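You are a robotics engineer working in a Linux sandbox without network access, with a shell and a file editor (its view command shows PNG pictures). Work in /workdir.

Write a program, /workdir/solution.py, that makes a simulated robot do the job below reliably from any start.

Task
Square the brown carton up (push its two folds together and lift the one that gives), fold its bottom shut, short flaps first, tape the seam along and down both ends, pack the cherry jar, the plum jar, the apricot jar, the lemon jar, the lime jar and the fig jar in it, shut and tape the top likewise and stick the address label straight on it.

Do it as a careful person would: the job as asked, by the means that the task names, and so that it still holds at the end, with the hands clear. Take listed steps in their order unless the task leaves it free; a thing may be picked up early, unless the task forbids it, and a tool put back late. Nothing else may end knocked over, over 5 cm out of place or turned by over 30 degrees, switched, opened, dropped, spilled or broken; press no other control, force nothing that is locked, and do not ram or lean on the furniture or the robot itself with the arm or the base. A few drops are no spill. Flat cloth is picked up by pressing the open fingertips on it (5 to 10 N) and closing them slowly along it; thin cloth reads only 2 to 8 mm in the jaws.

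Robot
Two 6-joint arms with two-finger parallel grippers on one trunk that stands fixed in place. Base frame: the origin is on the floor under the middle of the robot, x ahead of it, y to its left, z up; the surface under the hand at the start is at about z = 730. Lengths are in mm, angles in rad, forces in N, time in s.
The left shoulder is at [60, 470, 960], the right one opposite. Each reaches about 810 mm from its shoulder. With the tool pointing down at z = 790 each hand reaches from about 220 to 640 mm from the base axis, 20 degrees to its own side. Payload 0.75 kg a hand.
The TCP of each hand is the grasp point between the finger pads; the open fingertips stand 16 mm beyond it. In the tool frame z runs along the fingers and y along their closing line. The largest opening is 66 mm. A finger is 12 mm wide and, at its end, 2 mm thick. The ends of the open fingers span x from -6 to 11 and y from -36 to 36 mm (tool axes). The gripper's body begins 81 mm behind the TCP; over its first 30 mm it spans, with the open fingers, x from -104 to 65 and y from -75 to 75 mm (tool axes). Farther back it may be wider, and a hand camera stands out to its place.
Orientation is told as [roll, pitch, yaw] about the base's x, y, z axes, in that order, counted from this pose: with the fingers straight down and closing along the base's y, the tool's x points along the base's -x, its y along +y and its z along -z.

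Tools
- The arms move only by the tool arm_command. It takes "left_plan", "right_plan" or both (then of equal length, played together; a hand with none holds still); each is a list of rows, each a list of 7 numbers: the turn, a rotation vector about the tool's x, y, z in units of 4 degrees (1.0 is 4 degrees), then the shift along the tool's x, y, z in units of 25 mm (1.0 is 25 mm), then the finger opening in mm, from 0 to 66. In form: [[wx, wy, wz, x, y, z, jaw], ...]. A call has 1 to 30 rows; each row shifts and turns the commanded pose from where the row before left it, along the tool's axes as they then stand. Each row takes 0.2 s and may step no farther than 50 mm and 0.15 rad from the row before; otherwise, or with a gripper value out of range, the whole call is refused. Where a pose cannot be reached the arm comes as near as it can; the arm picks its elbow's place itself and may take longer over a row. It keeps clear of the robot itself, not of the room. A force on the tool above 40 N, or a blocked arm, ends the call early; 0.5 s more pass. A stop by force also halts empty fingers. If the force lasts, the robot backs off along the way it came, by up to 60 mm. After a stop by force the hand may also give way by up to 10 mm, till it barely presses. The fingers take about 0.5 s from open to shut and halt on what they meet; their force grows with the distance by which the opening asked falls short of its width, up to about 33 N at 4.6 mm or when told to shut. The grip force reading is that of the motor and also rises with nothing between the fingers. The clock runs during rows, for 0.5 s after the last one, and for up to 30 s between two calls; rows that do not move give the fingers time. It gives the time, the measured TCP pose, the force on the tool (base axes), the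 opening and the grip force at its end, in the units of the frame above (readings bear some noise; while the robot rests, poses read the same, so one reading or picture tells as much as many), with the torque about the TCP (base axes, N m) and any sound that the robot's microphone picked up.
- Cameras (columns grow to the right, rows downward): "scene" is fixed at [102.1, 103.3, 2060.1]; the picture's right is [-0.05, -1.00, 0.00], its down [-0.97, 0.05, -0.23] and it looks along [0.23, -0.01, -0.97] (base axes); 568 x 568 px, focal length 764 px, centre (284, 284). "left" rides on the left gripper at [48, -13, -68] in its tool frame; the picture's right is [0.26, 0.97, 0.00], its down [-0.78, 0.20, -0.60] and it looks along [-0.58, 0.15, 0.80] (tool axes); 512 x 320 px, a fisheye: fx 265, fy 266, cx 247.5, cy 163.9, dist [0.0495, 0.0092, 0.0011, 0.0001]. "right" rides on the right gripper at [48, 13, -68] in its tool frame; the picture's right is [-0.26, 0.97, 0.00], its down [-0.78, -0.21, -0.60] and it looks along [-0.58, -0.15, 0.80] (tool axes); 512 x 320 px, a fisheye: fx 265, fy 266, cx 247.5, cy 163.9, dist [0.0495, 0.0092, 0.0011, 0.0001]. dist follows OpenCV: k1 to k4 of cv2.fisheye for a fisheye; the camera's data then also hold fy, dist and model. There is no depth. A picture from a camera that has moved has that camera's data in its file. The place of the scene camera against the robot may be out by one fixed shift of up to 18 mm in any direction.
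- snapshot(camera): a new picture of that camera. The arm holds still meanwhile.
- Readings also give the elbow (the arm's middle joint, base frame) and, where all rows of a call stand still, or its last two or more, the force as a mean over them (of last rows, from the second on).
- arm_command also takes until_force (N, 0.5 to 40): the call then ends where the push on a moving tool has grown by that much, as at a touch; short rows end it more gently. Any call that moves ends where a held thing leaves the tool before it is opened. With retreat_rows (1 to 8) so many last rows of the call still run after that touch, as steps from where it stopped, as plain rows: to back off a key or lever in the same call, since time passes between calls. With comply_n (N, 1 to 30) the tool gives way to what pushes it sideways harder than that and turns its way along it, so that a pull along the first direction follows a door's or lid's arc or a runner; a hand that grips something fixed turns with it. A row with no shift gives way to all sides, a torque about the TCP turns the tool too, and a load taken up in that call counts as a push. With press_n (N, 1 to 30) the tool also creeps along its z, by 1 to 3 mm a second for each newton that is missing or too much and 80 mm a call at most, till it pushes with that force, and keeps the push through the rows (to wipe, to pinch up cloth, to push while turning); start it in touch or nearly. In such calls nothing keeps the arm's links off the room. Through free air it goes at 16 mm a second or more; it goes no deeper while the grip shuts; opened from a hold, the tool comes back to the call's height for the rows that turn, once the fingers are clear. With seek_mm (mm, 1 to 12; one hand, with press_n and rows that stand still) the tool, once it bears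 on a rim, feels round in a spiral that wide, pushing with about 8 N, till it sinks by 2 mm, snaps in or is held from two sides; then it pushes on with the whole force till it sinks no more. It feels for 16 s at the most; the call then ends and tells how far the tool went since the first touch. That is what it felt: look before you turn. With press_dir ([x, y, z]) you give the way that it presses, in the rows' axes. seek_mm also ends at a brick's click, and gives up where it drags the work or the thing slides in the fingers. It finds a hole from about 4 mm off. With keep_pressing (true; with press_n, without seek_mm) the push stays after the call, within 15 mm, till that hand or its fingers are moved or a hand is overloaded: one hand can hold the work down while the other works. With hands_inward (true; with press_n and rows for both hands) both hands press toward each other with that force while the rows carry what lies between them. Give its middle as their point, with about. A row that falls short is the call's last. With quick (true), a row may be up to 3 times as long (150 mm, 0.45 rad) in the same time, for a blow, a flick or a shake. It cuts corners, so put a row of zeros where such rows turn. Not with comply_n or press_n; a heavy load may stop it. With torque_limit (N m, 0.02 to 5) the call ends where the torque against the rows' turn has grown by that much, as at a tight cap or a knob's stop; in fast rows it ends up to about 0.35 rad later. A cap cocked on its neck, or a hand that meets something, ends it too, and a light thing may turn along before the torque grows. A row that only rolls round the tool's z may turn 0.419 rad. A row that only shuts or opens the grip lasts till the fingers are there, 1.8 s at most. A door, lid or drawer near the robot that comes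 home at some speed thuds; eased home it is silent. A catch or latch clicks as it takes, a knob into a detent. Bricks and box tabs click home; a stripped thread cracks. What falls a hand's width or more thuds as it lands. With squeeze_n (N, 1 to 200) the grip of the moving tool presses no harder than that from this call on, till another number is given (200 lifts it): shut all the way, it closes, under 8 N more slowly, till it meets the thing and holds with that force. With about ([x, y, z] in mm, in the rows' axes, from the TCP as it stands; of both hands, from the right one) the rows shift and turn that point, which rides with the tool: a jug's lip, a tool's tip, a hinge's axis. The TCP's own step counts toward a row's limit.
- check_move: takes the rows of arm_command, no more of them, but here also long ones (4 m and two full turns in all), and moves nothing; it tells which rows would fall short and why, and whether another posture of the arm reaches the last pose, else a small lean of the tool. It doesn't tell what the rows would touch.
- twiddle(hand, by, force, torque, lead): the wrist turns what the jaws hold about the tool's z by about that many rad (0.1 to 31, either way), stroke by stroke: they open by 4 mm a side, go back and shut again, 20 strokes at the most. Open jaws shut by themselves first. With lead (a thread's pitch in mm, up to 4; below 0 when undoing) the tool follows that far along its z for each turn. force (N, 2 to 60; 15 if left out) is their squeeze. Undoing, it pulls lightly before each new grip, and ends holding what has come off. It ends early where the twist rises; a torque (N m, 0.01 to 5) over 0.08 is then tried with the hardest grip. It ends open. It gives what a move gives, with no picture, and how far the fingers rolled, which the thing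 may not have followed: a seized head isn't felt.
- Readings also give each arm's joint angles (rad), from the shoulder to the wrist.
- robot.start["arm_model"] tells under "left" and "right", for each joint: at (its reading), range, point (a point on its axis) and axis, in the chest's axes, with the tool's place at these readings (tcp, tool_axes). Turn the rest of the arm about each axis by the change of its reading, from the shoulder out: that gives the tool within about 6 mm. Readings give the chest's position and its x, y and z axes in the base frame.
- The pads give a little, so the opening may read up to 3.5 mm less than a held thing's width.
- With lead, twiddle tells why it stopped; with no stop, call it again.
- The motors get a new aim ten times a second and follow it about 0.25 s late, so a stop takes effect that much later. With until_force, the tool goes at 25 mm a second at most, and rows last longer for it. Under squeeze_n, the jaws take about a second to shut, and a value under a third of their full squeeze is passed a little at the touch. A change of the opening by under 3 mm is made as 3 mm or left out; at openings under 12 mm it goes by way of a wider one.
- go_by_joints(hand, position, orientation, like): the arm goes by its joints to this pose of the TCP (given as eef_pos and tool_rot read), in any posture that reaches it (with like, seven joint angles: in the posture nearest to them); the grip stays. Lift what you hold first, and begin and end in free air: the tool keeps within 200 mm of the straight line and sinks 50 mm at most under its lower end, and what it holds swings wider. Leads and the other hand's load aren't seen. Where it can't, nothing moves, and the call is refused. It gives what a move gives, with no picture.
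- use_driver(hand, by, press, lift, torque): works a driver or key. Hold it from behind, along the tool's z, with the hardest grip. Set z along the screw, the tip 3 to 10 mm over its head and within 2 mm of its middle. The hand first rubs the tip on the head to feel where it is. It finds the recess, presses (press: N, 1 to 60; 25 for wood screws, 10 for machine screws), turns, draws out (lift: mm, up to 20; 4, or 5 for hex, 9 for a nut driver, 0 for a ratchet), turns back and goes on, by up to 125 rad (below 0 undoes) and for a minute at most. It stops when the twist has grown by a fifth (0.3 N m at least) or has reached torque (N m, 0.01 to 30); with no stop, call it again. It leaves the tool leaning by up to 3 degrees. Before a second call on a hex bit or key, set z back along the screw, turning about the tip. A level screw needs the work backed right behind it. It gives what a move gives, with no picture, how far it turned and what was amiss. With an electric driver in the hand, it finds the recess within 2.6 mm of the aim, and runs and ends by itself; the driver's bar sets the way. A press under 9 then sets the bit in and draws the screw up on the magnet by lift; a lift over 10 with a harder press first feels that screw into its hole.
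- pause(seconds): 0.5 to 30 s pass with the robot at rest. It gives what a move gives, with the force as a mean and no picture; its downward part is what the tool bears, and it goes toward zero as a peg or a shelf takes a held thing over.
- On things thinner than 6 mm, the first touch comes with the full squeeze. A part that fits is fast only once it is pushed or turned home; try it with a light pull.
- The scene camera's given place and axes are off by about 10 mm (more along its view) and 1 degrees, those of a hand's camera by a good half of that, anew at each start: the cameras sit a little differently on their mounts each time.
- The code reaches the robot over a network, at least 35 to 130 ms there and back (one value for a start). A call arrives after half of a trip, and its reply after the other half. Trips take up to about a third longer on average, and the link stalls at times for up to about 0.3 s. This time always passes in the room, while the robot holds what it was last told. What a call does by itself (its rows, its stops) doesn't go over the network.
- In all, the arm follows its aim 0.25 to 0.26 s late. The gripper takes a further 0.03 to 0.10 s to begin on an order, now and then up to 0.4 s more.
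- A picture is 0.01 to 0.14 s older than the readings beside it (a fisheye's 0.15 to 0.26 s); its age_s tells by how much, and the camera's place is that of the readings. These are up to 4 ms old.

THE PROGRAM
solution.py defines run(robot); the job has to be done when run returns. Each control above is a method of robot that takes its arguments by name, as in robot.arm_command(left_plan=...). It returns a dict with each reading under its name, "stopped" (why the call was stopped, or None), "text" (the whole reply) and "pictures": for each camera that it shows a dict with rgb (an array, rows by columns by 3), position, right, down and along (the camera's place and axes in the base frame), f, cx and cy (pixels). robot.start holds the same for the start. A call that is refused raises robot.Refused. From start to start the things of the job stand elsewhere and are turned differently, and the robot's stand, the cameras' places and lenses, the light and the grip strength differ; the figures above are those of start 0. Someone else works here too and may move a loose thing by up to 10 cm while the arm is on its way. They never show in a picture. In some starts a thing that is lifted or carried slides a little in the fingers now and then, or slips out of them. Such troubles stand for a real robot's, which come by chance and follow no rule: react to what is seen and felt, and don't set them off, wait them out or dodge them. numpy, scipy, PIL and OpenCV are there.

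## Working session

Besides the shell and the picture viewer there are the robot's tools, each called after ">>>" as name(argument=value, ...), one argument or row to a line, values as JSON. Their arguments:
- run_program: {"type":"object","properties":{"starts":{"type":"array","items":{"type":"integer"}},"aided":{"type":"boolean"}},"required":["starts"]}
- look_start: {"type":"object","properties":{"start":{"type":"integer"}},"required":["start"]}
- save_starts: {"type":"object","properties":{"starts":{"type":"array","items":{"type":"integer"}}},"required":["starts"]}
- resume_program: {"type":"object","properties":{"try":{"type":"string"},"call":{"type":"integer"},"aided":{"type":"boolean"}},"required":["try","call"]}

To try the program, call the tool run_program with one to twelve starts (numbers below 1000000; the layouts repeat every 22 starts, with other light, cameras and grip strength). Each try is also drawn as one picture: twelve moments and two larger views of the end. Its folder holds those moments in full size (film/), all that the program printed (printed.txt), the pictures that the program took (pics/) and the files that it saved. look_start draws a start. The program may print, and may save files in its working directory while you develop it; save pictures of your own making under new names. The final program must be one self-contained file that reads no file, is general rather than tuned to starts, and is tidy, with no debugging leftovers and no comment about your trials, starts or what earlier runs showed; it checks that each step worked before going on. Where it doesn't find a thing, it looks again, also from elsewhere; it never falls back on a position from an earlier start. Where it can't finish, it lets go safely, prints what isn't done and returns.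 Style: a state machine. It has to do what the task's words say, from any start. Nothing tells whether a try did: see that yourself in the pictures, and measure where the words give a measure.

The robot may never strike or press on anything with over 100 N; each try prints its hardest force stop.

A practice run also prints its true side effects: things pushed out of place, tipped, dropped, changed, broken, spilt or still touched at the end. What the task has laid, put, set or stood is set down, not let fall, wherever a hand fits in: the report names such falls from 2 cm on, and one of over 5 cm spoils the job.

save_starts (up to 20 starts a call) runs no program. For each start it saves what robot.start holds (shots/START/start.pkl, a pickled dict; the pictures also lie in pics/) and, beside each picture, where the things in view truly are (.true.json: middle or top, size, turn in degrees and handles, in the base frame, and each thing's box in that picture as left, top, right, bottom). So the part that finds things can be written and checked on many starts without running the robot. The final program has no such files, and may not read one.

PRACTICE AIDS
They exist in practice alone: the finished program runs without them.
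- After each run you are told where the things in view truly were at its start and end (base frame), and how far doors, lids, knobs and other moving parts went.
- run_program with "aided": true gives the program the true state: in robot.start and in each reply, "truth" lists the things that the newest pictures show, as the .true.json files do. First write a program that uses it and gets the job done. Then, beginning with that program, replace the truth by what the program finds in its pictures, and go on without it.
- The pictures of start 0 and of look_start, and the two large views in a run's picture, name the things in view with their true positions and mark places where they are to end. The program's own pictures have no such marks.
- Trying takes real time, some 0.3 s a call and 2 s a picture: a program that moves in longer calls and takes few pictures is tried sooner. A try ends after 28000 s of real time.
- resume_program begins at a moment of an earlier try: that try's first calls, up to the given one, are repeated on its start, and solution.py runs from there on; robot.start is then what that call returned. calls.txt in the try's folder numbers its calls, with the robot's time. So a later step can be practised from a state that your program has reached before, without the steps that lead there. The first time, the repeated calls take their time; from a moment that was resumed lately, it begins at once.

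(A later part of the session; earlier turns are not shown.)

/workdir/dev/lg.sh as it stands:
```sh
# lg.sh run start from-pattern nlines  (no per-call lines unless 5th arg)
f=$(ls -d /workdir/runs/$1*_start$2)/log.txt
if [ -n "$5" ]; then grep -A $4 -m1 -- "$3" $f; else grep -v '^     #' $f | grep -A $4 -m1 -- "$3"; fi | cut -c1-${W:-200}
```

```bash
cd /workdir; W=200 sh dev/lg.sh 101 66 '^fold_over' 42 all; for s in 69 70 75 77 79 80 82 86; do echo == $s; grep -E ' (caged|48|taken|loose|out|down) ' runs/101_start$s/log.txt | grep -A5 caged | cut -c1-170; done
```

```text
fold_over @707
     #708 r n16 lag[63,-392,-83] 80d dq[-36.2,-23.9,10.9,-78.3,72.9,66.5] F[-3,-5,0] g40.1
     #710 r n9 lag[112,-16,261] 34d dq[-20.5,-23.6,-1.8,-28.7,28.0,13.4] F[0,2,2] g40.1
     #711 r n1 lag[-6,-3,-10] 1d dq[0.7,0.5,1.0,-0.1,-0.3,1.2] F[0,0,-3] g40.1
     #712 r n1 lag[3,7,28] 3d dq[-0.6,-2.6,-1.2,0.8,1.0,-2.0] F[0,6,-2] g40.1
     #713 r n1 lag[-4,-3,18] 2d dq[0.3,-3.1,0.9,1.3,0.0,-0.8] F[0,-6,1] g40.1
     #714 r n9 lag[-53,-28,60] 1d dq[6.4,-11.9,7.8,6.1,-5.3,-3.0] F[0,0,3] g40.1
     #715 r n2 lag[-3,-1,2] 1d dq[0.2,-0.7,0.8,0.0,0.4,0.2] F[-1,-3,2] g10.1
  [1124] caged R e[4,1,2] 0d F[-1,-3,2] g10 S[359,38,35,0,79,-9,86,-43] t[0.0,0.01,843.27]
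     #716 l n16 lag[-145,271,117] 115d dq[-7.8,-67.7,67.6,-24.1,-8.9,103.6] F[-11,8,-3] g0.0
     #717 l n1 lag[-4,-1,6] 1d dq[0.7,-0.6,-0.3,-0.7,0.7,0.5] F[-2,1,-2] g0.0
     #718 l n1 lag[8,2,34] 5d dq[-0.8,-3.1,-1.2,0.1,-0.1,-0.4] F[12,-9,2] g0.0
     #719 l n1 lag[-3,-3,28] 4d dq[0.4,-3.3,0.5,0.0,-0.7,-0.1] F[8,-7,0] g0.0
     #720 l n10 lag[-10,-3,135] 2d dq[0.8,-7.4,-12.4,0.7,15.9,8.1] F[2,1,6] g0.0
  [1133] held L e[2,1,11] 1d F[2,1,6] g0 R e[4,2,1] 0d F[-1,-2,3] g10 S[360,39,35,0,103,-9,87,-43] t[-0.0,-0.0,843.22]
     #721 r n20 lag[1,9,9] 52d dq[11.5,3.0,-18.2,-85.6,69.1,54.4] F[-6,-2,12] g9.6
  [1138] 48 L e[0,0,9] 1d F[1,0,5] g0 R e[3,2,5] 1d F[-6,-2,12] g10 S[360,39,35,0,107,37,88,-43] t[-0.0,0.0,843.21]
     #722 l n6 lag[10,3,-107] 2d dq[-0.8,3.8,13.3,-0.2,-16.6,-8.6] F[-1,0,-4] g0.0
     #723 l n15 lag[93,-41,29] 90d dq[-13.4,41.4,-73.9,21.1,70.6,-98.8] F[0,0,2] g0.0
     #724 l n1 lag[-1,1,8] 1d dq[-0.1,-1.4,0.4,0.1,0.0,-0.8] F[0,-1,2] g0.0
     #725 l n8 lag[-10,17,58] 1d dq[0.0,-9.8,0.3,-3.2,8.9,3.0] F[-5,9,4] g0.0
  [1146] taken L e[-2,2,-1] 0d F[-5,9,4] g0 R e[3,2,5] 2d F[-5,-1,10] g10 S[359,40,35,0,85,37,88,-43] t[0.0,-0.0,843.36]
     #726 r n3 lag[-1,-5,-4] 7d dq[-1.7,0.7,2.6,-11.6,-5.8,15.7] F[-1,-3,-4] g17.5
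  [1147] loose L e[0,1,-1] 0d F[-4,7,3] g0 R e[4,1,5] 1d F[-1,-3,-4] g18 S[360,38,35,0,85,37,88,-43] t[0.0,-0.0,843.21]
     #727 r n7 lag[37,85,-20] 2d dq[-2.1,15.1,-20.1,-3.8,3.2,2.0] F[2,4,-3] g17.5
  [1149] out L e[-3,-3,-1] 1d F[-6,4,2] g0 R e[5,2,5] 1d F[2,4,-3] g18 S[358,20,39,0,83,25,84,-43] t[-0.0,-0.0,843.21]
     #728 l n16 lag[-6,12,47] 1d dq[-0.0,-8.2,1.9,-3.2,5.0,3.2] F[1,0,3] g0.0
  [1153] down L e[-1,0,-1] 0d F[1,0,3] g0 R e[3,1,6] 1d F[1,5,-3] g18 S[372,-8,25,0,79,5,71,-43] t[-0.0,0.01,843.42]
     #729 l n9 lag[15,-22,-40] 1d dq[0.2,8.6,-3.3,0.4,-6.1,-0.5] F[3,-6,-2] g0.0
     #730 l n4 lag[0,0,-63] 2d dq[0.1,5.4,7.7,0.6,-15.3,-0.8] F[1,0,-4] g0.0
     #731 r n3 lag[-27,-33,-90] 10d dq[3.0,5.1,11.0,-1.7,-10.4,13.1] F[0,1,-3] g65.5
     #733 r n7 lag[-87,106,-197] 41d dq[12.2,5.8,40.3,22.8,-72.7,20.8] F[-1,0,-3] g65.5
     #734 l n5 lag[82,-89,-116] 26d dq[-2.8,9.7,19.2,1.6,-55.2,-3.0] F[0,0,-2] g66.0
     #738 l n6 lag[-27,-144,74] 28d dq[23.9,7.3,-19.5,-0.3,-1.4,-0.1] F[4,-4,2] g66.0
     #738 r n6 lag[-8,215,73] 30d dq[28.0,20.4,-33.6,-0.4,0.3,0.6] F[3,2,2] g65.5
  [1166] look 730-739 [0.93] S[372,-6,26,0,87,7,70,-45] err[0.0,1.8,0.6,-0.3,0.0,1.5,-0.5,-2.4]
raise_long @739
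     #740 l n8 lag[-70,293,113] 57d dq[-24.8,-59.9,57.0,0.5,-5.9,-81.1] F[-6,10,-1] g40.1
     #741 l n1 lag[5,0,2] 2d dq[-0.2,-0.8,0.9,-1.0,-1.4,0.3] F[-2,3,1] g40.1
     #742 l n1 lag[-2,-6,15] 2d dq[0.7,-0.4,-2.3,-0.4,1.3,1.2] F[7,-11,2] g40.1
     #743 l n1 lag[3,2,20] 3d dq[-0.3,-3.0,1.2,-0.3,-1.1,-0.1] F[-1,1,-4] g40.1
     #744 l n4 lag[3,-8,87] 4d dq[0.4,-2.6,-12.3,-0.5,11.4,0.5] F[5,-7,1] g40.1
     #745 l n3 lag[2,-2,18] 2d dq[0.2,-1.9,-0.5,-0.5,0.2,0.6] F[2,-4,0] g2.4
== 69
  [1003] caged R e[2,-1,1] 0d F[-1,-2,3] g10 S[365,36,37,0,76,-6,88,-37] t[0.0,-0.0,843.36]
  [1016] 48 L e[5,0,12] 2d F[1,1,6] g0 R e[1,0,4] 1d F[-2,1,7] g9 S[366,36,37,1,102,37,89,-37] t[-0.0,-0.0,843.31]
  [1026] taken L e[-1,2,1] 0d F[-4,4,1] g0 R e[1,-1,4] 1d F[-2,1,9] g9 S[365,36,37,0,85,37,88,-37] t[0.0,-0.0,843.27]
  [1027] loose L e[-1,1,1] 0d F[-5,5,2] g0 R e[1,-1,1] 1d F[0,-1,-2] g17 S[366,36,37,0,85,36,92,-37] t[0.0,-0.0,843.28]
  [1029] out L e[-1,1,1] 0d F[-5,6,1] g0 R e[3,-2,4] 1d F[2,5,-3] g18 S[367,34,38,1,85,35,86,-37] t[-0.0,-0.01,843.28]
  [1032] down L e[1,0,8] 2d F[-2,2,11] g0 R e[3,-3,4] 1d F[2,3,-3] g18 S[367,34,38,1,90,90,90,-37] t[-0.0,-0.0,843.27]
== 70
  [989] caged R e[3,-2,1] 0d F[-1,-2,3] g10 S[364,36,36,0,79,-6,88,-42] t[0.0,-0.0,843.36]
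  [1001] 48 L e[3,-2,8] 1d F[1,0,6] g0 R e[0,-1,4] 1d F[-2,2,6] g10 S[364,36,36,0,109,37,88,-42] t[0.0,-0.0,843.3]
  [1011] taken L e[-1,0,0] 0d F[-6,8,3] g0 R e[1,-2,4] 0d F[0,2,6] g8 S[365,35,36,0,86,39,88,-42] t[0.0,-0.0,843.28]
  [1012] loose L e[-1,0,0] 0d F[-5,7,3] g0 R e[0,-1,2] 1d F[-1,-1,-4] g18 S[365,34,36,0,86,38,90,-42] t[0.0,-0.0,843.27]
  [1014] out L e[-1,-1,0] 0d F[-3,5,3] g0 R e[1,-1,4] 1d F[2,5,-4] g18 S[367,31,37,0,85,36,86,-42] t[-0.0,-0.01,843.27]
  [1018] down L e[2,-3,8] 1d F[-2,2,15] g0 R e[0,-2,3] 1d F[2,4,-5] g18 S[367,31,37,0,90,90,90,-42] t[-0.0,-0.0,843.27]
== 75
  [992] caged R e[3,-3,1] 0d F[0,-1,2] g10 S[359,32,36,0,78,-5,89,-42] t[-0.0,0.0,843.37]
  [1004] 48 L e[-3,-1,1] 0d F[1,-2,4] g0 R e[2,-3,5] 0d F[-3,-3,9] g10 S[361,38,41,0,113,34,91,-42] t[-0.0,0.0,843.21]
  [1015] taken L e[-1,1,-3] 1d F[-5,8,2] g0 R e[2,-3,4] 0d F[-1,-3,9] g9 S[361,37,41,0,86,40,91,-42] t[0.0,0.0,843.21]
  [1016] loose L e[-1,1,-4] 1d F[-6,8,2] g0 R e[4,-1,0] 0d F[1,-2,-1] g18 S[361,38,41,0,86,40,92,-42] t[-0.0,-0.0,843.3]
  [1018] out L e[-1,-2,-2] 0d F[-5,5,2] g0 R e[0,-2,-1] 1d F[2,6,-3] g18 S[362,20,41,0,84,27,84,-42] t[0.0,-0.0,843.31]
  [1022] down L e[0,1,-4] 1d F[0,0,3] g0 R e[-1,-3,-1] 1d F[2,4,-4] g18 S[379,-11,31,0,78,5,78,-43] t[-0.0,0.01,843.34]
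  [1072] caged R e[3,-1,1] 1d F[0,-1,1] g10 S[364,35,36,0,78,-2,89,-42] t[-0.0,0.0,843.36]
  [1084] 48 L e[0,-2,5] 1d F[0,-2,5] g0 R e[3,-2,5] 1d F[-2,1,11] g10 S[365,34,38,0,111,36,89,-42] t[-0.0,0.0,843.3]
  [1094] taken L e[-1,2,-3] 0d F[-3,4,1] g0 R e[4,-2,5] 1d F[-2,1,12] g9 S[366,33,38,0,85,37,89,-42] t[0.0,0.0,843.33]
  [1095] loose L e[0,2,-3] 0d F[-4,6,2] g0 R e[4,-1,1] 1d F[-1,0,-2] g18 S[366,33,37,0,85,34,92,-42] t[0.0,0.0,843.24]
  [1097] out L e[-1,0,-2] 0d F[-3,5,2] g0 R e[3,-2,-1] 1d F[2,6,-4] g18 S[368,28,40,0,84,30,85,-42] t[-0.0,-0.0,843.3]
  [1101] down L e[4,-3,11] 3d F[4,-4,11] g0 R e[3,-3,0] 1d F[2,4,-3] g18 S[370,24,38,0,89,83,89,-42] t[-0.0,0.01,843.29]
== 77
  [975] caged R e[3,0,1] 0d F[-1,0,3] g10 S[362,37,36,0,78,-7,92,-45] t[0.0,-0.0,843.28]
  [987] 48 L e[-2,-3,5] 1d F[1,-2,5] g0 R e[2,0,8] 0d F[-5,-3,11] g10 S[363,37,37,0,112,36,91,-45] t[-0.0,0.0,843.23]
  [996] taken L e[0,2,-1] 0d F[-6,8,4] g0 R e[2,0,8] 0d F[-2,-1,9] g9 S[363,37,36,0,86,39,91,-45] t[0.0,-0.0,843.34]
  [997] loose L e[1,1,-1] 0d F[-5,7,3] g0 R e[3,1,4] 1d F[-1,-3,-2] g18 S[363,37,36,0,86,40,92,-45] t[0.0,-0.0,843.32]
  [999] out L e[0,0,0] 0d F[-5,6,2] g0 R e[3,0,5] 1d F[1,5,-4] g18 S[366,33,38,0,85,37,86,-44] t[-0.0,-0.01,843.18]
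  [1003] down L e[3,-4,9] 2d F[-3,7,14] g0 R e[2,-2,5] 1d F[0,3,-3] g18 S[367,31,37,0,90,90,90,-45] t[-0.0,-0.0,843.23]
== 79
  [1059] caged R e[2,-2,1] 0d F[-2,-2,4] g10 S[370,41,36,0,79,-7,87,-43] t[0.0,0.0,843.36]
  [1071] 48 L e[-3,-2,6] 1d F[0,-2,5] g0 R e[1,0,4] 0d F[-1,3,8] g10 S[370,41,36,0,112,37,88,-43] t[-0.0,-0.0,843.32]
  [1079] taken L e[-1,0,0] 0d F[-5,9,2] g0 R e[1,-1,4] 0d F[-2,1,8] g9 S[371,41,36,0,86,38,88,-43] t[0.0,-0.0,843.4]
  [1080] loose L e[0,-1,1] 0d F[-4,6,2] g0 R e[2,-1,2] 1d F[0,-2,-4] g18 S[372,40,36,0,86,38,89,-43] t[0.0,-0.0,843.27]
  [1082] out L e[-2,-3,1] 0d F[-4,6,3] g0 R e[0,-1,1] 1d F[3,6,-3] g18 S[372,36,37,0,85,36,86,-43] t[-0.0,-0.0,843.28]
  [1086] down L e[0,-4,8] 2d F[-3,4,12] g0 R e[0,-2,1] 1d F[1,6,-3] g18 S[372,37,37,0,90,90,90,-43] t[-0.0,-0.0,843.27]
== 80
  [1056] caged R e[4,-1,2] 0d F[-1,3,4] g10 S[358,35,36,0,79,-5,87,-43] t[0.0,0.0,843.4]
  [1068] 48 L e[-1,-4,6] 1d F[-4,1,5] g0 R e[2,-1,5] 1d F[-2,1,10] g9 S[360,34,36,0,111,36,88,-42] t[-0.0,0.0,843.18]
  [1078] taken L e[3,2,1] 0d F[-5,4,2] g0 R e[2,-2,4] 0d F[-2,0,12] g9 S[359,34,36,0,86,37,88,-42] t[0.0,-0.0,843.27]
  [1079] loose L e[3,2,2] 1d F[-5,5,1] g0 R e[3,-1,0] 0d F[0,1,-4] g18 S[360,33,36,0,85,36,91,-42] t[0.0,-0.01,843.26]
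  [1081] out L e[4,2,2] 1d F[-4,6,1] g0 R e[1,-2,1] 1d F[1,5,-4] g18 S[362,31,37,0,85,34,85,-42] t[-0.0,-0.01,843.26]
  [1084] down L e[6,-1,8] 1d F[-1,4,12] g0 R e[1,-4,0] 1d F[2,5,-4] g18 S[362,31,37,0,90,90,90,-43] t[-0.0,-0.0,843.28]
== 82
  [1041] caged R e[1,1,0] 0d F[0,-2,3] g10 S[355,32,35,0,78,-6,92,-44] t[0.0,0.0,843.41]
  [1053] 48 L e[1,-1,10] 1d F[1,0,4] g0 R e[2,0,7] 1d F[-5,-7,15] g9 S[356,32,35,0,107,37,94,-41] t[-0.0,0.0,843.19]
  [1062] taken L e[1,-1,1] 0d F[-5,8,4] g0 R e[3,0,6] 1d F[-3,-4,12] g8 S[356,32,35,0,86,40,95,-41] t[0.0,-0.01,843.26]
  [1063] loose L e[1,-2,1] 0d F[-5,7,3] g0 R e[3,2,3] 0d F[0,-1,-1] g18 S[356,32,35,0,86,40,92,-41] t[0.0,-0.0,843.27]
  [1065] out L e[0,-3,1] 0d F[-3,6,2] g0 R e[0,0,1] 0d F[2,4,-3] g18 S[358,28,36,0,85,38,86,-41] t[-0.0,-0.0,843.22]
  [1069] down L e[3,-6,9] 1d F[-4,3,13] g0 R e[-1,0,2] 0d F[2,4,-3] g18 S[358,28,36,0,90,90,90,-41] t[-0.0,-0.01,843.22]
== 86
  [1006] caged R e[2,0,2] 0d F[0,0,2] g10 S[361,35,35,0,79,-6,88,-42] t[0.0,-0.0,843.37]
  [1018] 48 L e[1,0,8] 1d F[-4,4,5] g0 R e[-2,0,5] 1d F[-2,0,8] g10 S[362,35,35,0,107,36,88,-42] t[0.0,-0.0,843.31]
  [1027] taken L e[0,0,2] 0d F[-5,8,3] g0 R e[-1,-1,5] 0d F[-3,0,9] g9 S[362,35,35,0,86,39,88,-42] t[0.0,-0.0,843.27]
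  [1028] loose L e[0,-1,1] 0d F[-5,7,3] g0 R e[-1,0,2] 1d F[0,0,-2] g18 S[362,35,35,0,86,39,90,-42] t[0.0,-0.01,843.28]
  [1030] out L e[0,-2,1] 0d F[-4,7,1] g0 R e[-2,-2,0] 1d F[2,6,-3] g18 S[363,31,36,0,85,37,86,-42] t[-0.0,-0.0,843.28]
  [1034] down L e[2,-4,8] 1d F[-1,2,10] g0 R e[-2,-3,1] 1d F[1,4,-3] g18 S[363,31,36,0,90,90,90,-42] t[-0.0,-0.0,843.28]
```

View /workdir/runs/101_start66/film.png

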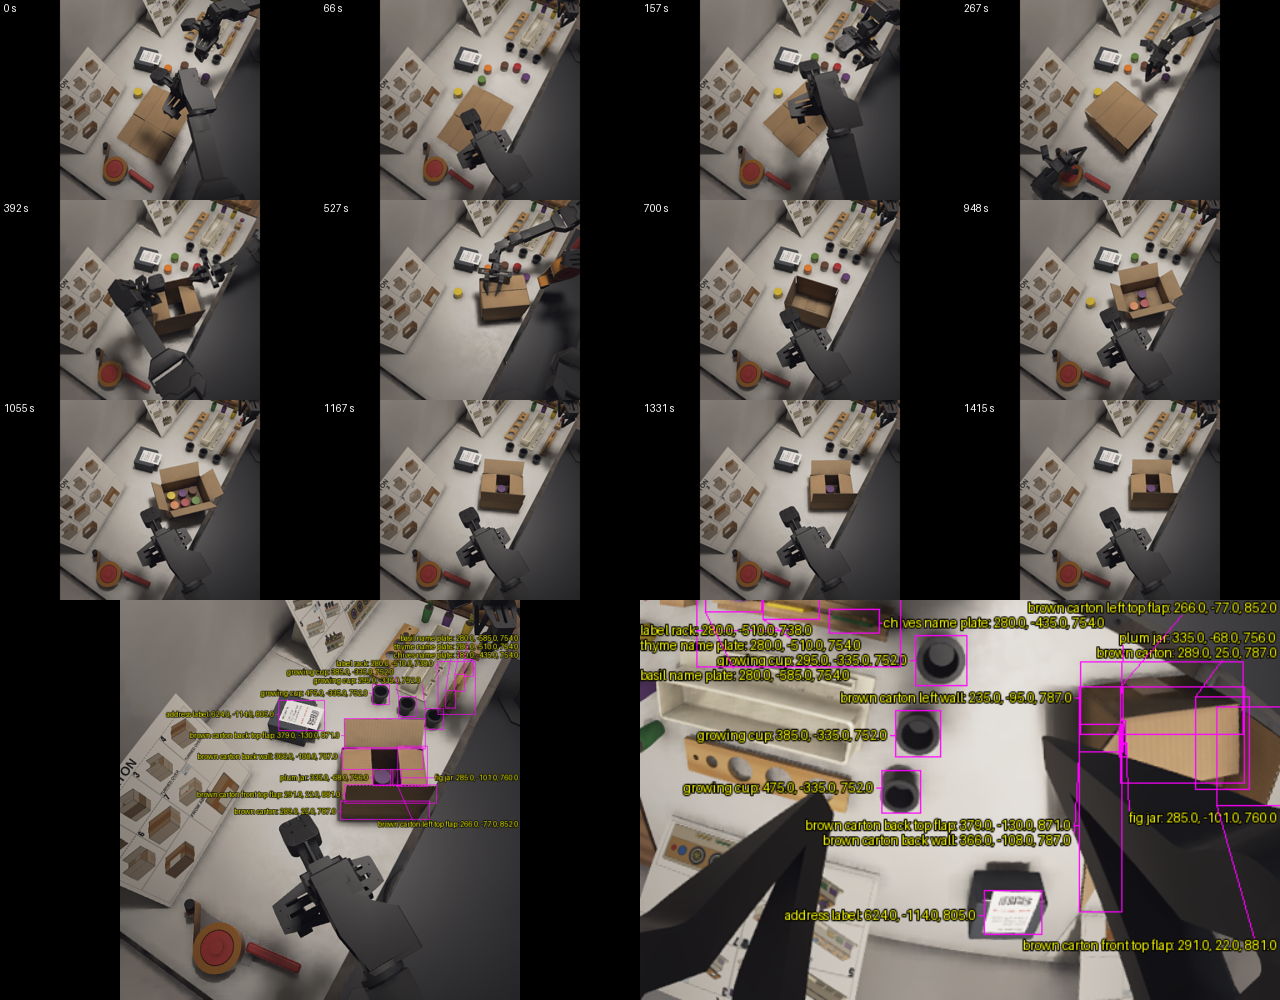

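```bash
cd /workdir; W=230 sh dev/lg.sh 101 87 '^flip' 30 all
```

```text
flip @414
     #415 r n13 lag[-118,-277,144] 91d dq[3.4,-78.2,50.7,-81.9,-14.9,28.3] F[-9,-3,2] g47.5
     #416 l n8 lag[30,205,110] 51d dq[-27.9,-10.5,-23.7,-18.4,72.0,-44.5] F[0,1,2] g48.0
     #418 l n9 lag[71,-20,115] 33d dq[-18.9,-30.6,-17.4,-7.8,65.1,-42.2] F[0,-1,3] g48.0
     #419 l n1 lag[-5,0,-7] 1d dq[0.7,1.1,0.5,-0.1,-0.7,0.6] F[0,-4,-6] g48.0
     #419 r n1 lag[8,-3,4] 1d dq[-0.8,0.5,-1.5,1.0,0.7,0.1] F[3,1,2] g47.5
     #420 l n1 lag[3,3,12] 1d dq[-0.6,-2.8,0.6,0.0,1.2,-0.6] F[1,0,4] g48.0
     #420 r n1 lag[-4,4,-7] 1d dq[0.6,0.8,-0.0,0.3,-0.1,0.2] F[9,5,-2] g47.5
     #421 l n1 lag[-2,5,-4] 1d dq[0.5,0.5,1.0,0.8,-1.0,0.2] F[-2,2,-5] g48.0
     #421 r n1 lag[4,-2,8] 1d dq[-0.5,-1.4,0.9,0.3,-0.6,-0.0] F[2,1,-3] g47.5
  note: ["left hand out of reach, approached as far as the arm can: row 2 (row 2: the arm would meet the robot's body; short by 6.0 mm and 0.0 rad)"]
     #422 l n3 lag[-6,5,40] 2d dq[1.4,-10.5,2.6,1.9,5.8,-2.6] F[-2,5,10] g48.0
     #422 r n3 lag[8,-6,43] 1d dq[-1.0,-4.5,-0.4,0.5,1.7,3.3] F[-1,-1,2] g47.5
TROUBLE flip a move was cut short: out of reach [2103, 397, 410, 435]
  [718] at L e[0,0,0] 0d F[-2,5,10] g48 R e[0,0,1] 0d F[-1,-1,2] g48 S[313,24,43,0,90,90,90,90] t[0.0,-0.0,917.11]
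recover @423
     #425 l n2 lag[-1,2,0] 0d dq[0.2,-0.2,0.4,0.2,-0.1,0.1] F[-3,6,7] g61.8
     #426 r n2 lag[0,0,3] 0d dq[-0.0,-0.1,-0.1,0.4,0.3,0.6] F[0,-1,2] g61.6
     #427 l n11 lag[25,-38,-95] 2d dq[-5.2,32.8,-8.3,-8.9,-21.1,13.8] F[0,0,-6] g61.8
     #428 r n10 lag[-35,29,-83] 2d dq[4.4,5.5,6.1,-1.6,-5.6,-12.9] F[-2,0,-2] g61.6
     #429 r n14 lag[193,59,-165] 90d dq[-38.8,54.9,-20.1,84.3,9.2,-19.1] F[3,6,5] g65.6
     #430 l n5 lag[-7,128,-61] 36d dq[8.5,-1.3,30.5,14.1,-47.3,28.3] F[0,-2,-3] g66.0
     #432 l n9 lag[-47,-123,-192] 63d dq[12.9,2.3,47.1,19.0,-82.5,46.1] F[-1,0,-3] g66.0
     #436 l n6 lag[-64,-142,127] 32d dq[29.3,7.9,-31.0,-0.5,10.2,0.8] F[4,-3,2] g66.0
     #436 r n6 lag[-49,193,122] 33d dq[31.1,16.6,-39.3,0.1,11.3,-0.5] F[4,4,3] g65.6
  [741] look 428-438 [0.96] S[313,23,44,-1,85,90,85,90] err[0.3,-1.9,1.0,-1.4,-5.0,-0.2,0.0,0.0]
flip @438
     #439 r n13 lag[-117,-280,144] 91d dq[3.6,-78.8,52.6,-82.0,-15.4,27.6] F[-8,-4,2] g47.5
     #440 l n8 lag[37,196,112] 51d dq[-27.9,-9.4,-24.4,-20.5,71.2,-42.4] F[0,1,2] g48.0
     #442 l n9 lag[66,-20,106] 33d dq[-18.2,-29.8,-16.8,-8.3,65.1,-40.6] F[0,-2,3] g48.0
     #443 r n1 lag[4,-3,2] 1d dq[-0.5,0.2,-0.6,0.2,0.5,-0.4] F[9,5,-4] g47.5
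```

```bash
cd /workdir; grep -n 'TROUBLE' runs/101_start84/log.txt | head -3 | cut -c1-200; n=$(grep -n -m1 'TROUBLE' runs/101_start84/log.txt | cut -d: -f1); sed -n "$((n-22)),$((n+40))p" runs/101_start84/log.txt | cut -c1-210
```

```text
790:TROUBLE pack a move was cut short: stopped in row 1 (right hand): the held thing left the tool; the commanded pose is now the measured one [2171, 903, 2449, 898, 886, 410, 435]
812:TROUBLE pack a move was cut short: out of reach [2170, 1599, 1588, 1554, 1530, 923, 2449, 896, 410, 435]
845:TROUBLE pack the fig jar is not to be seen [2170, 1599, 1588, 1554, 1535]
     #599 r n4 lag[7,-3,60] 2d dq[-0.9,-7.6,-2.9,-2.5,10.5,5.0] F[2,0,0] g46.2
     #600 r n1 lag[-5,-3,-4] 2d dq[-0.0,0.6,0.3,-0.0,0.7,0.3] F[2,1,0] g46.2
     #601 r n4 lag[8,-7,21] 1d dq[-1.7,-2.7,-1.2,-2.2,5.2,1.6] F[1,1,1] g46.2
  [931] jar down R e[1,0,-2] 0d F[1,1,1] g46 S[342,1,43,0,-43,-40,-34,-43] t[-0.0,-0.01,843.75]
     #602 r n2 lag[-6,-4,-4] 1d dq[0.0,0.6,0.7,0.4,0.1,-0.2] F[0,-2,2] g62.3
     #603 r n6 lag[-27,0,-95] 2d dq[2.4,12.9,4.8,5.5,-14.8,-6.6] F[-1,1,-4] g62.3
     #604 l n14 lag[19,183,-58] 29d dq[-27.2,-16.7,26.3,0.0,-0.4,0.3] F[-2,4,-4] g66.0
     #604 r n14 lag[17,-62,-265] 80d dq[-21.7,21.5,28.1,24.6,-20.3,39.9] F[0,0,-4] g66.0
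     #608 l n5 lag[-29,-175,63] 29d dq[27.1,13.4,-24.2,0.0,-0.0,-0.1] F[3,-3,2] g66.0
     #608 r n5 lag[-38,180,71] 29d dq[27.4,13.4,-25.4,0.0,0.8,0.2] F[4,3,2] g66.0
  [940] look 603-609 [0.95] S[343,1,43,0,-43,-40,-42,-43] err[1.3,-0.2,-0.6,0.0,-1.5,1.0,-7.6,-1.4]
pack @609
     #610 r n13 lag[37,-119,201] 75d dq[-13.1,-24.5,-16.7,-18.0,39.1,-77.5] F[1,1,3] g66.0
     #611 r n1 lag[-4,-4,-7] 2d dq[-0.1,0.8,0.5,0.3,0.2,-0.4] F[-4,-4,-1] g66.0
     #612 r n2 lag[1,2,27] 1d dq[-0.1,-3.2,-2.6,-1.2,6.6,2.8] F[1,1,2] g66.0
     #615 r n6 lag[4,-7,59] 2d dq[-1.5,-10.0,-1.9,-6.5,12.9,6.9] F[1,2,2] g66.0
  [949] at jar R e[1,0,-3] 1d F[1,2,2] g66 S[342,1,43,0,-43,-40,-34,-43] t[-0.0,-0.01,843.75]
     #616 r n3 lag[-5,-4,-5] 2d dq[-0.0,0.8,0.2,0.1,0.8,-0.1] F[2,2,7] g46.8
     #617 r n6 lag[-16,3,-101] 2d dq[2.2,16.7,3.5,8.5,-17.3,-8.8] F[-1,-1,-6] g48.0
  [952] lifted R e[2,0,-1] 1d F[-1,-1,-6] g48 S[342,1,43,0,-43,-40,-34,-41] t[-0.0,-0.01,843.62]
  note: ['stopped in row 1 (right hand): the held thing left the tool; the commanded pose is now the measured one']
     #618 r n30 lag[2,3,1] 1d dq[-0.1,0.0,-0.2,0.8,-0.4,-0.7] F[0,0,1] g0.0
TROUBLE pack a move was cut short: stopped in row 1 (right hand): the held thing left the tool; the commanded pose is now the measured one [2171, 903, 2449, 898, 886, 410, 435]
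  [953] at R e[0,0,1] 0d F[0,0,1] g0 S[342,1,43,0,-43,-40,-34,-41] t[-0.0,-0.01,843.62]
recover @619
     #621 l n2 lag[-4,4,3] 1d dq[-0.5,-1.8,1.0,0.2,-0.4,-0.3] F[-4,3,-3] g66.0
     #622 r n2 lag[0,0,0] 0d dq[-0.1,-0.2,0.1,-0.1,-0.1,0.2] F[0,0,0] g13.9
     #623 r n11 lag[-2,2,-148] 2d dq[0.2,12.1,17.5,3.5,-29.0,-8.5] F[0,0,-3] g13.9
     #624 l n15 lag[22,185,-48] 28d dq[-27.4,-18.0,26.1,-0.2,-1.5,0.3] F[-2,4,-3] g66.0
     #624 r n15 lag[4,-69,-96] 105d dq[-15.3,-5.4,23.7,13.8,-9.5,87.0] F[-3,-4,-4] g66.0
     #628 l n5 lag[-32,-174,62] 30d dq[27.1,12.3,-23.5,0.0,-0.1,-0.1] F[5,-4,2] g66.0
     #628 r n5 lag[-38,187,62] 30d dq[28.2,14.8,-25.4,-0.3,0.5,0.3] F[4,2,2] g66.0
  [967] look 623-631 [0.97] S[343,1,43,0,-41,-39,-31,-43] err[0.9,-0.2,-0.6,0.0,-0.1,1.6,3.1,-1.4]
pack @631
     #632 r n13 lag[39,-115,202] 75d dq[-12.8,-24.4,-16.4,-17.7,38.1,-77.4] F[-1,0,2] g66.0
     #633 r n1 lag[-5,-1,-6] 1d dq[0.6,0.7,0.5,-0.0,-0.1,0.2] F[4,4,-1] g66.0
     #634 r n1 lag[3,-1,10] 2d dq[-0.6,-2.4,0.8,0.3,-0.6,-1.0] F[1,1,1] g66.0
     #635 r n1 lag[-6,0,-2] 1d dq[0.6,-0.4,0.9,0.6,-0.3,0.6] F[-3,-3,0] g66.0
     #636 r n2 lag[3,3,31] 1d dq[-0.2,-4.3,-2.3,-1.3,6.1,1.5] F[2,1,3] g66.0
     #639 l n15 lag[88,373,-25] 45d dq[-44.6,-46.5,63.6,0.7,-5.3,-0.6] F[-2,11,-6] g66.0
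     #639 r n15 lag[110,149,-258] 100d dq[-13.5,62.8,4.1,21.2,-52.7,72.6] F[0,2,-4] g66.0
  note: ["left hand out of reach, approached as far as the arm can: row 21 (row 21: the arm would meet the robot's body; short by 20.0 mm and 0.052 rad)"]
     #643 l n21 lag[15,-537,80] 91d dq[99.5,105.9,-105.6,-6.6,24.5,10.2] F[2,0,4] g66.0
     #643 r n21 lag[-151,-39,32] 27d dq[24.1,-35.9,14.8,0.2,7.9,0.4] F[-3,-2,-2] g66.0
TROUBLE pack a move was cut short: out of reach [2170, 1599, 1588, 1554, 1530, 923, 2449, 896, 410, 435]
  [987] at L e[0,0,-1] 0d F[2,0,4] g66 S[342,1,43,0,-41,-39,-34,-41] t[-0.01,-0.01,843.79]
recover @644
     #646 l n2 lag[1,0,1] 1d dq[1.8,1.1,-0.6,-1.0,0.1,1.0] F[0,0,2] g66.0
     #647 r n2 lag[-2,-1,-2] 0d dq[0.0,-0.4,0.6,0.1,0.1,-0.0] F[-4,-2,-4] g66.0
     #648 l n12 lag[-72,334,-120] 75d dq[-85.0,-71.5,65.1,8.7,-19.1,-12.6] F[-3,4,-5] g66.0
     #648 r n12 lag[35,-188,-64] 28d dq[-27.7,-15.4,26.5,0.4,-1.1,-1.5] F[-2,-4,-4] g66.0
     #652 l n5 lag[-26,-178,63] 29d dq[27.0,14.4,-25.6,0.5,1.0,-0.6] F[4,-3,3] g66.0
     #652 r n5 lag[-42,184,59] 30d dq[27.6,14.1,-24.3,0.2,0.2,-0.3] F[4,3,2] g66.0
  [998] look 647-655 [0.97] S[343,1,43,0,-41,-39,-32,-43] err[0.9,-0.2,-0.6,0.0,-0.1,1.6,2.5,-1.4]
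pack @655
     #656 r n13 lag[43,-112,201] 75d dq[-12.6,-23.2,-17.8,-18.1,38.8,-76.4] F[1,0,3] g66.0
     #657 r n1 lag[-4,-2,-3] 1d dq[0.4,0.1,0.5,-0.2,0.1,0.7] F[-4,-4,0] g66.0
     #658 r n1 lag[5,3,-4] 0d dq[-0.5,1.2,-0.7,0.2,-0.7,-0.3] F[0,1,-4] g66.0
     #659 r n1 lag[8,7,17] 3d dq[-0.1,-2.4,-0.9,-0.1,0.1,1.1] F[2,1,2] g66.0
     #660 r n2 lag[-2,-2,29] 0d dq[0.0,-4.6,-1.2,-1.7,5.7,2.6] F[2,1,3] g66.0
     #663 l n15 lag[83,378,-13] 46d dq[-44.0,-49.1,64.5,-0.5,-5.6,1.0] F[-2,7,-4] g66.0
     #663 r n15 lag[105,152,-261] 99d dq[-10.0,63.3,3.7,19.8,-52.3,75.7] F[1,2,-4] g66.0
     #667 l n21 lag[21,-539,98] 94d dq[81.3,109.0,-109.2,6.0,24.1,-11.1] F[1,0,3] g66.0
```

```bash
cd /workdir; for n in $(grep -n 'TROUBLE pack' runs/101_start82/log.txt | cut -d: -f1); do sed -n "$((n-8)),$((n+1))p" runs/101_start82/log.txt | cut -c1-170; echo; done; for s in 66 69 70 73 75 77 79 80 82 84 86 87; do echo -n "$s: "; grep -B1 ' lifted [LR]' runs/101_start$s/log.txt | grep '#' | sed 's/.* g//' | tr '\n' ' '; echo; done; grep -n "61[5-9]" runs/101_start84/calls.txt | head; grep -h 'left the tool' runs/09*/log.txt runs/100*/log.txt | grep TROUBLE | cut -c1-100 | sort | uniq -c
```

```text
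     #440 r n1 lag[-6,1,-5] 1d dq[0.4,0.7,0.3,0.8,0.1,-0.2] F[-1,0,3] g66.0
     #441 r n1 lag[0,-6,-8] 1d dq[-0.9,0.9,0.7,0.6,-0.4,-1.0] F[-4,-4,-1] g66.0
     #442 r n2 lag[0,1,26] 1d dq[-0.1,-3.1,-2.1,-0.0,5.9,0.5] F[0,1,2] g66.0
     #445 r n6 lag[-4,-4,58] 1d dq[-0.2,-9.4,-1.0,-1.3,11.5,1.7] F[0,0,3] g66.0
  [695] at jar R e[0,-1,0] 0d F[0,0,3] g66 S[343,10,42,0,-46,-42,-46,-42] t[-0.01,-0.0,843.97]
     #446 r n3 lag[-6,-4,-7] 1d dq[0.2,0.8,0.6,0.9,-0.0,-0.8] F[0,-1,5] g46.5
  note: ['stopped in row 6 (right hand): the held thing left the tool; the commanded pose is now the measured one']
     #447 r n6 lag[-11,-2,-102] 2d dq[0.9,15.3,3.9,4.0,-16.9,-4.4] F[1,1,0] g0.0
TROUBLE pack a move was cut short: stopped in row 6 (right hand): the held thing left the tool; the commanded pose is now the measured one [2170, 1606, 397, 410, 435]
  [699] at R e[0,0,0] 0d F[1,1,0] g0 S[343,11,42,0,-46,-42,-46,-41] t[-0.0,-0.01,843.78]

     #468 r n1 lag[8,10,19] 4d dq[0.4,-2.6,-1.3,-0.8,0.1,0.6] F[0,1,3] g65.7
     #469 r n1 lag[-1,-5,-6] 1d dq[-0.5,0.2,1.2,0.4,-0.8,0.1] F[0,0,-4] g65.7
     #470 r n2 lag[6,7,45] 3d dq[0.1,-5.9,-2.7,-0.5,5.8,0.2] F[0,1,2] g65.7
     #473 r n6 lag[4,0,65] 1d dq[-0.5,-10.1,-2.0,-1.0,11.7,0.2] F[1,0,2] g65.7
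  [729] at jar R e[0,1,0] 1d F[1,0,2] g66 S[343,11,42,0,-46,-42,-46,-42] t[-0.0,-0.01,843.8]
     #474 r n3 lag[0,-1,0] 0d dq[0.1,-0.3,0.5,-0.4,-0.5,0.5] F[2,1,14] g46.9
  note: ['stopped in row 6 (right hand): the held thing left the tool; the commanded pose is now the measured one']
     #475 r n6 lag[-7,-2,-98] 1d dq[0.5,13.5,4.9,1.2,-18.2,-1.5] F[0,0,1] g0.0
TROUBLE pack a move was cut short: stopped in row 6 (right hand): the held thing left the tool; the commanded pose is now the measured one [2170, 1606, 397, 410, 435]
  [733] at R e[0,0,1] 0d F[0,0,1] g0 S[343,11,43,0,-46,-42,-46,-41] t[-0.0,-0.01,843.66]

66: 46.8 46.3 46.3 46.6 46.3 46.3 46.3 45.4 46.3 46.3 
69: 46.6 46.4 46.4 46.4 46.8 47.0 46.8 46.8 46.6 
70: 46.4 46.4 46.4 46.4 46.4 46.4 47.2 47.0 46.6 
73: 46.7 
75: 47.0 46.8 46.8 46.5 46.5 46.8 46.5 46.8 46.5 46.8 
77: 46.4 46.7 46.7 46.7 47.0 47.0 47.0 46.4 46.4 
79: 46.6 46.9 46.6 46.8 46.8 46.3 46.8 46.3 46.3 46.4 46.7 
80: 46.8 47.0 46.9 46.4 47.0 47.0 46.4 47.0 46.5 46.5 46.4 
82: 46.5 46.9 46.9 46.5 46.5 46.5 46.5 46.9 46.2 46.9 
84: 46.5 46.8 46.2 46.5 46.8 46.5 46.2 46.8 46.2 48.0 
86: 46.7 46.7 46.7 46.7 46.4 46.4 46.4 46.4 46.7 46.4 46.4 
87: 46.9 46.9 46.9 46.4 46.2 
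390:390 615.2 s arm_command
391:391 616.0 s arm_command
392:392 617.2 s arm_command
393:393 619.5 s arm_command
615:615 948.7 s arm_command
616:616 950.1 s arm_command
617:617 951.8 s arm_command
618:618 953.2 s arm_command
619:619 953.2 s snapshot
      1 TROUBLE fetch_gun a move was cut short: stopped in row 16 (left hand): the held thing left the tool;
      1 TROUBLE fetch_gun a move was cut short: stopped in row 5 (left hand): the held thing left the tool; 
      1 TROUBLE fold_over a move was cut short: stopped in row 1 (right hand): the held thing left the tool;
      2 TROUBLE fold_over a move was cut short: stopped in row 5 (right hand): the held thing left the tool;
      3 TROUBLE fold_over a move was cut short: stopped in row 6 (right hand): the held thing left the tool;
      1 TROUBLE make_room a move was cut short: stopped in row 1 (right hand): the held thing left the tool;
      2 TROUBLE make_room a move was cut short: stopped in row 6 (right hand): the held thing left the tool;
      1 TROUBLE pack a move was cut short: stopped in row 5 (right hand): the held thing left the tool; the 
      1 TROUBLE return_gun a move was cut short: stopped in row 23 (left hand): the held thing left the tool
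```

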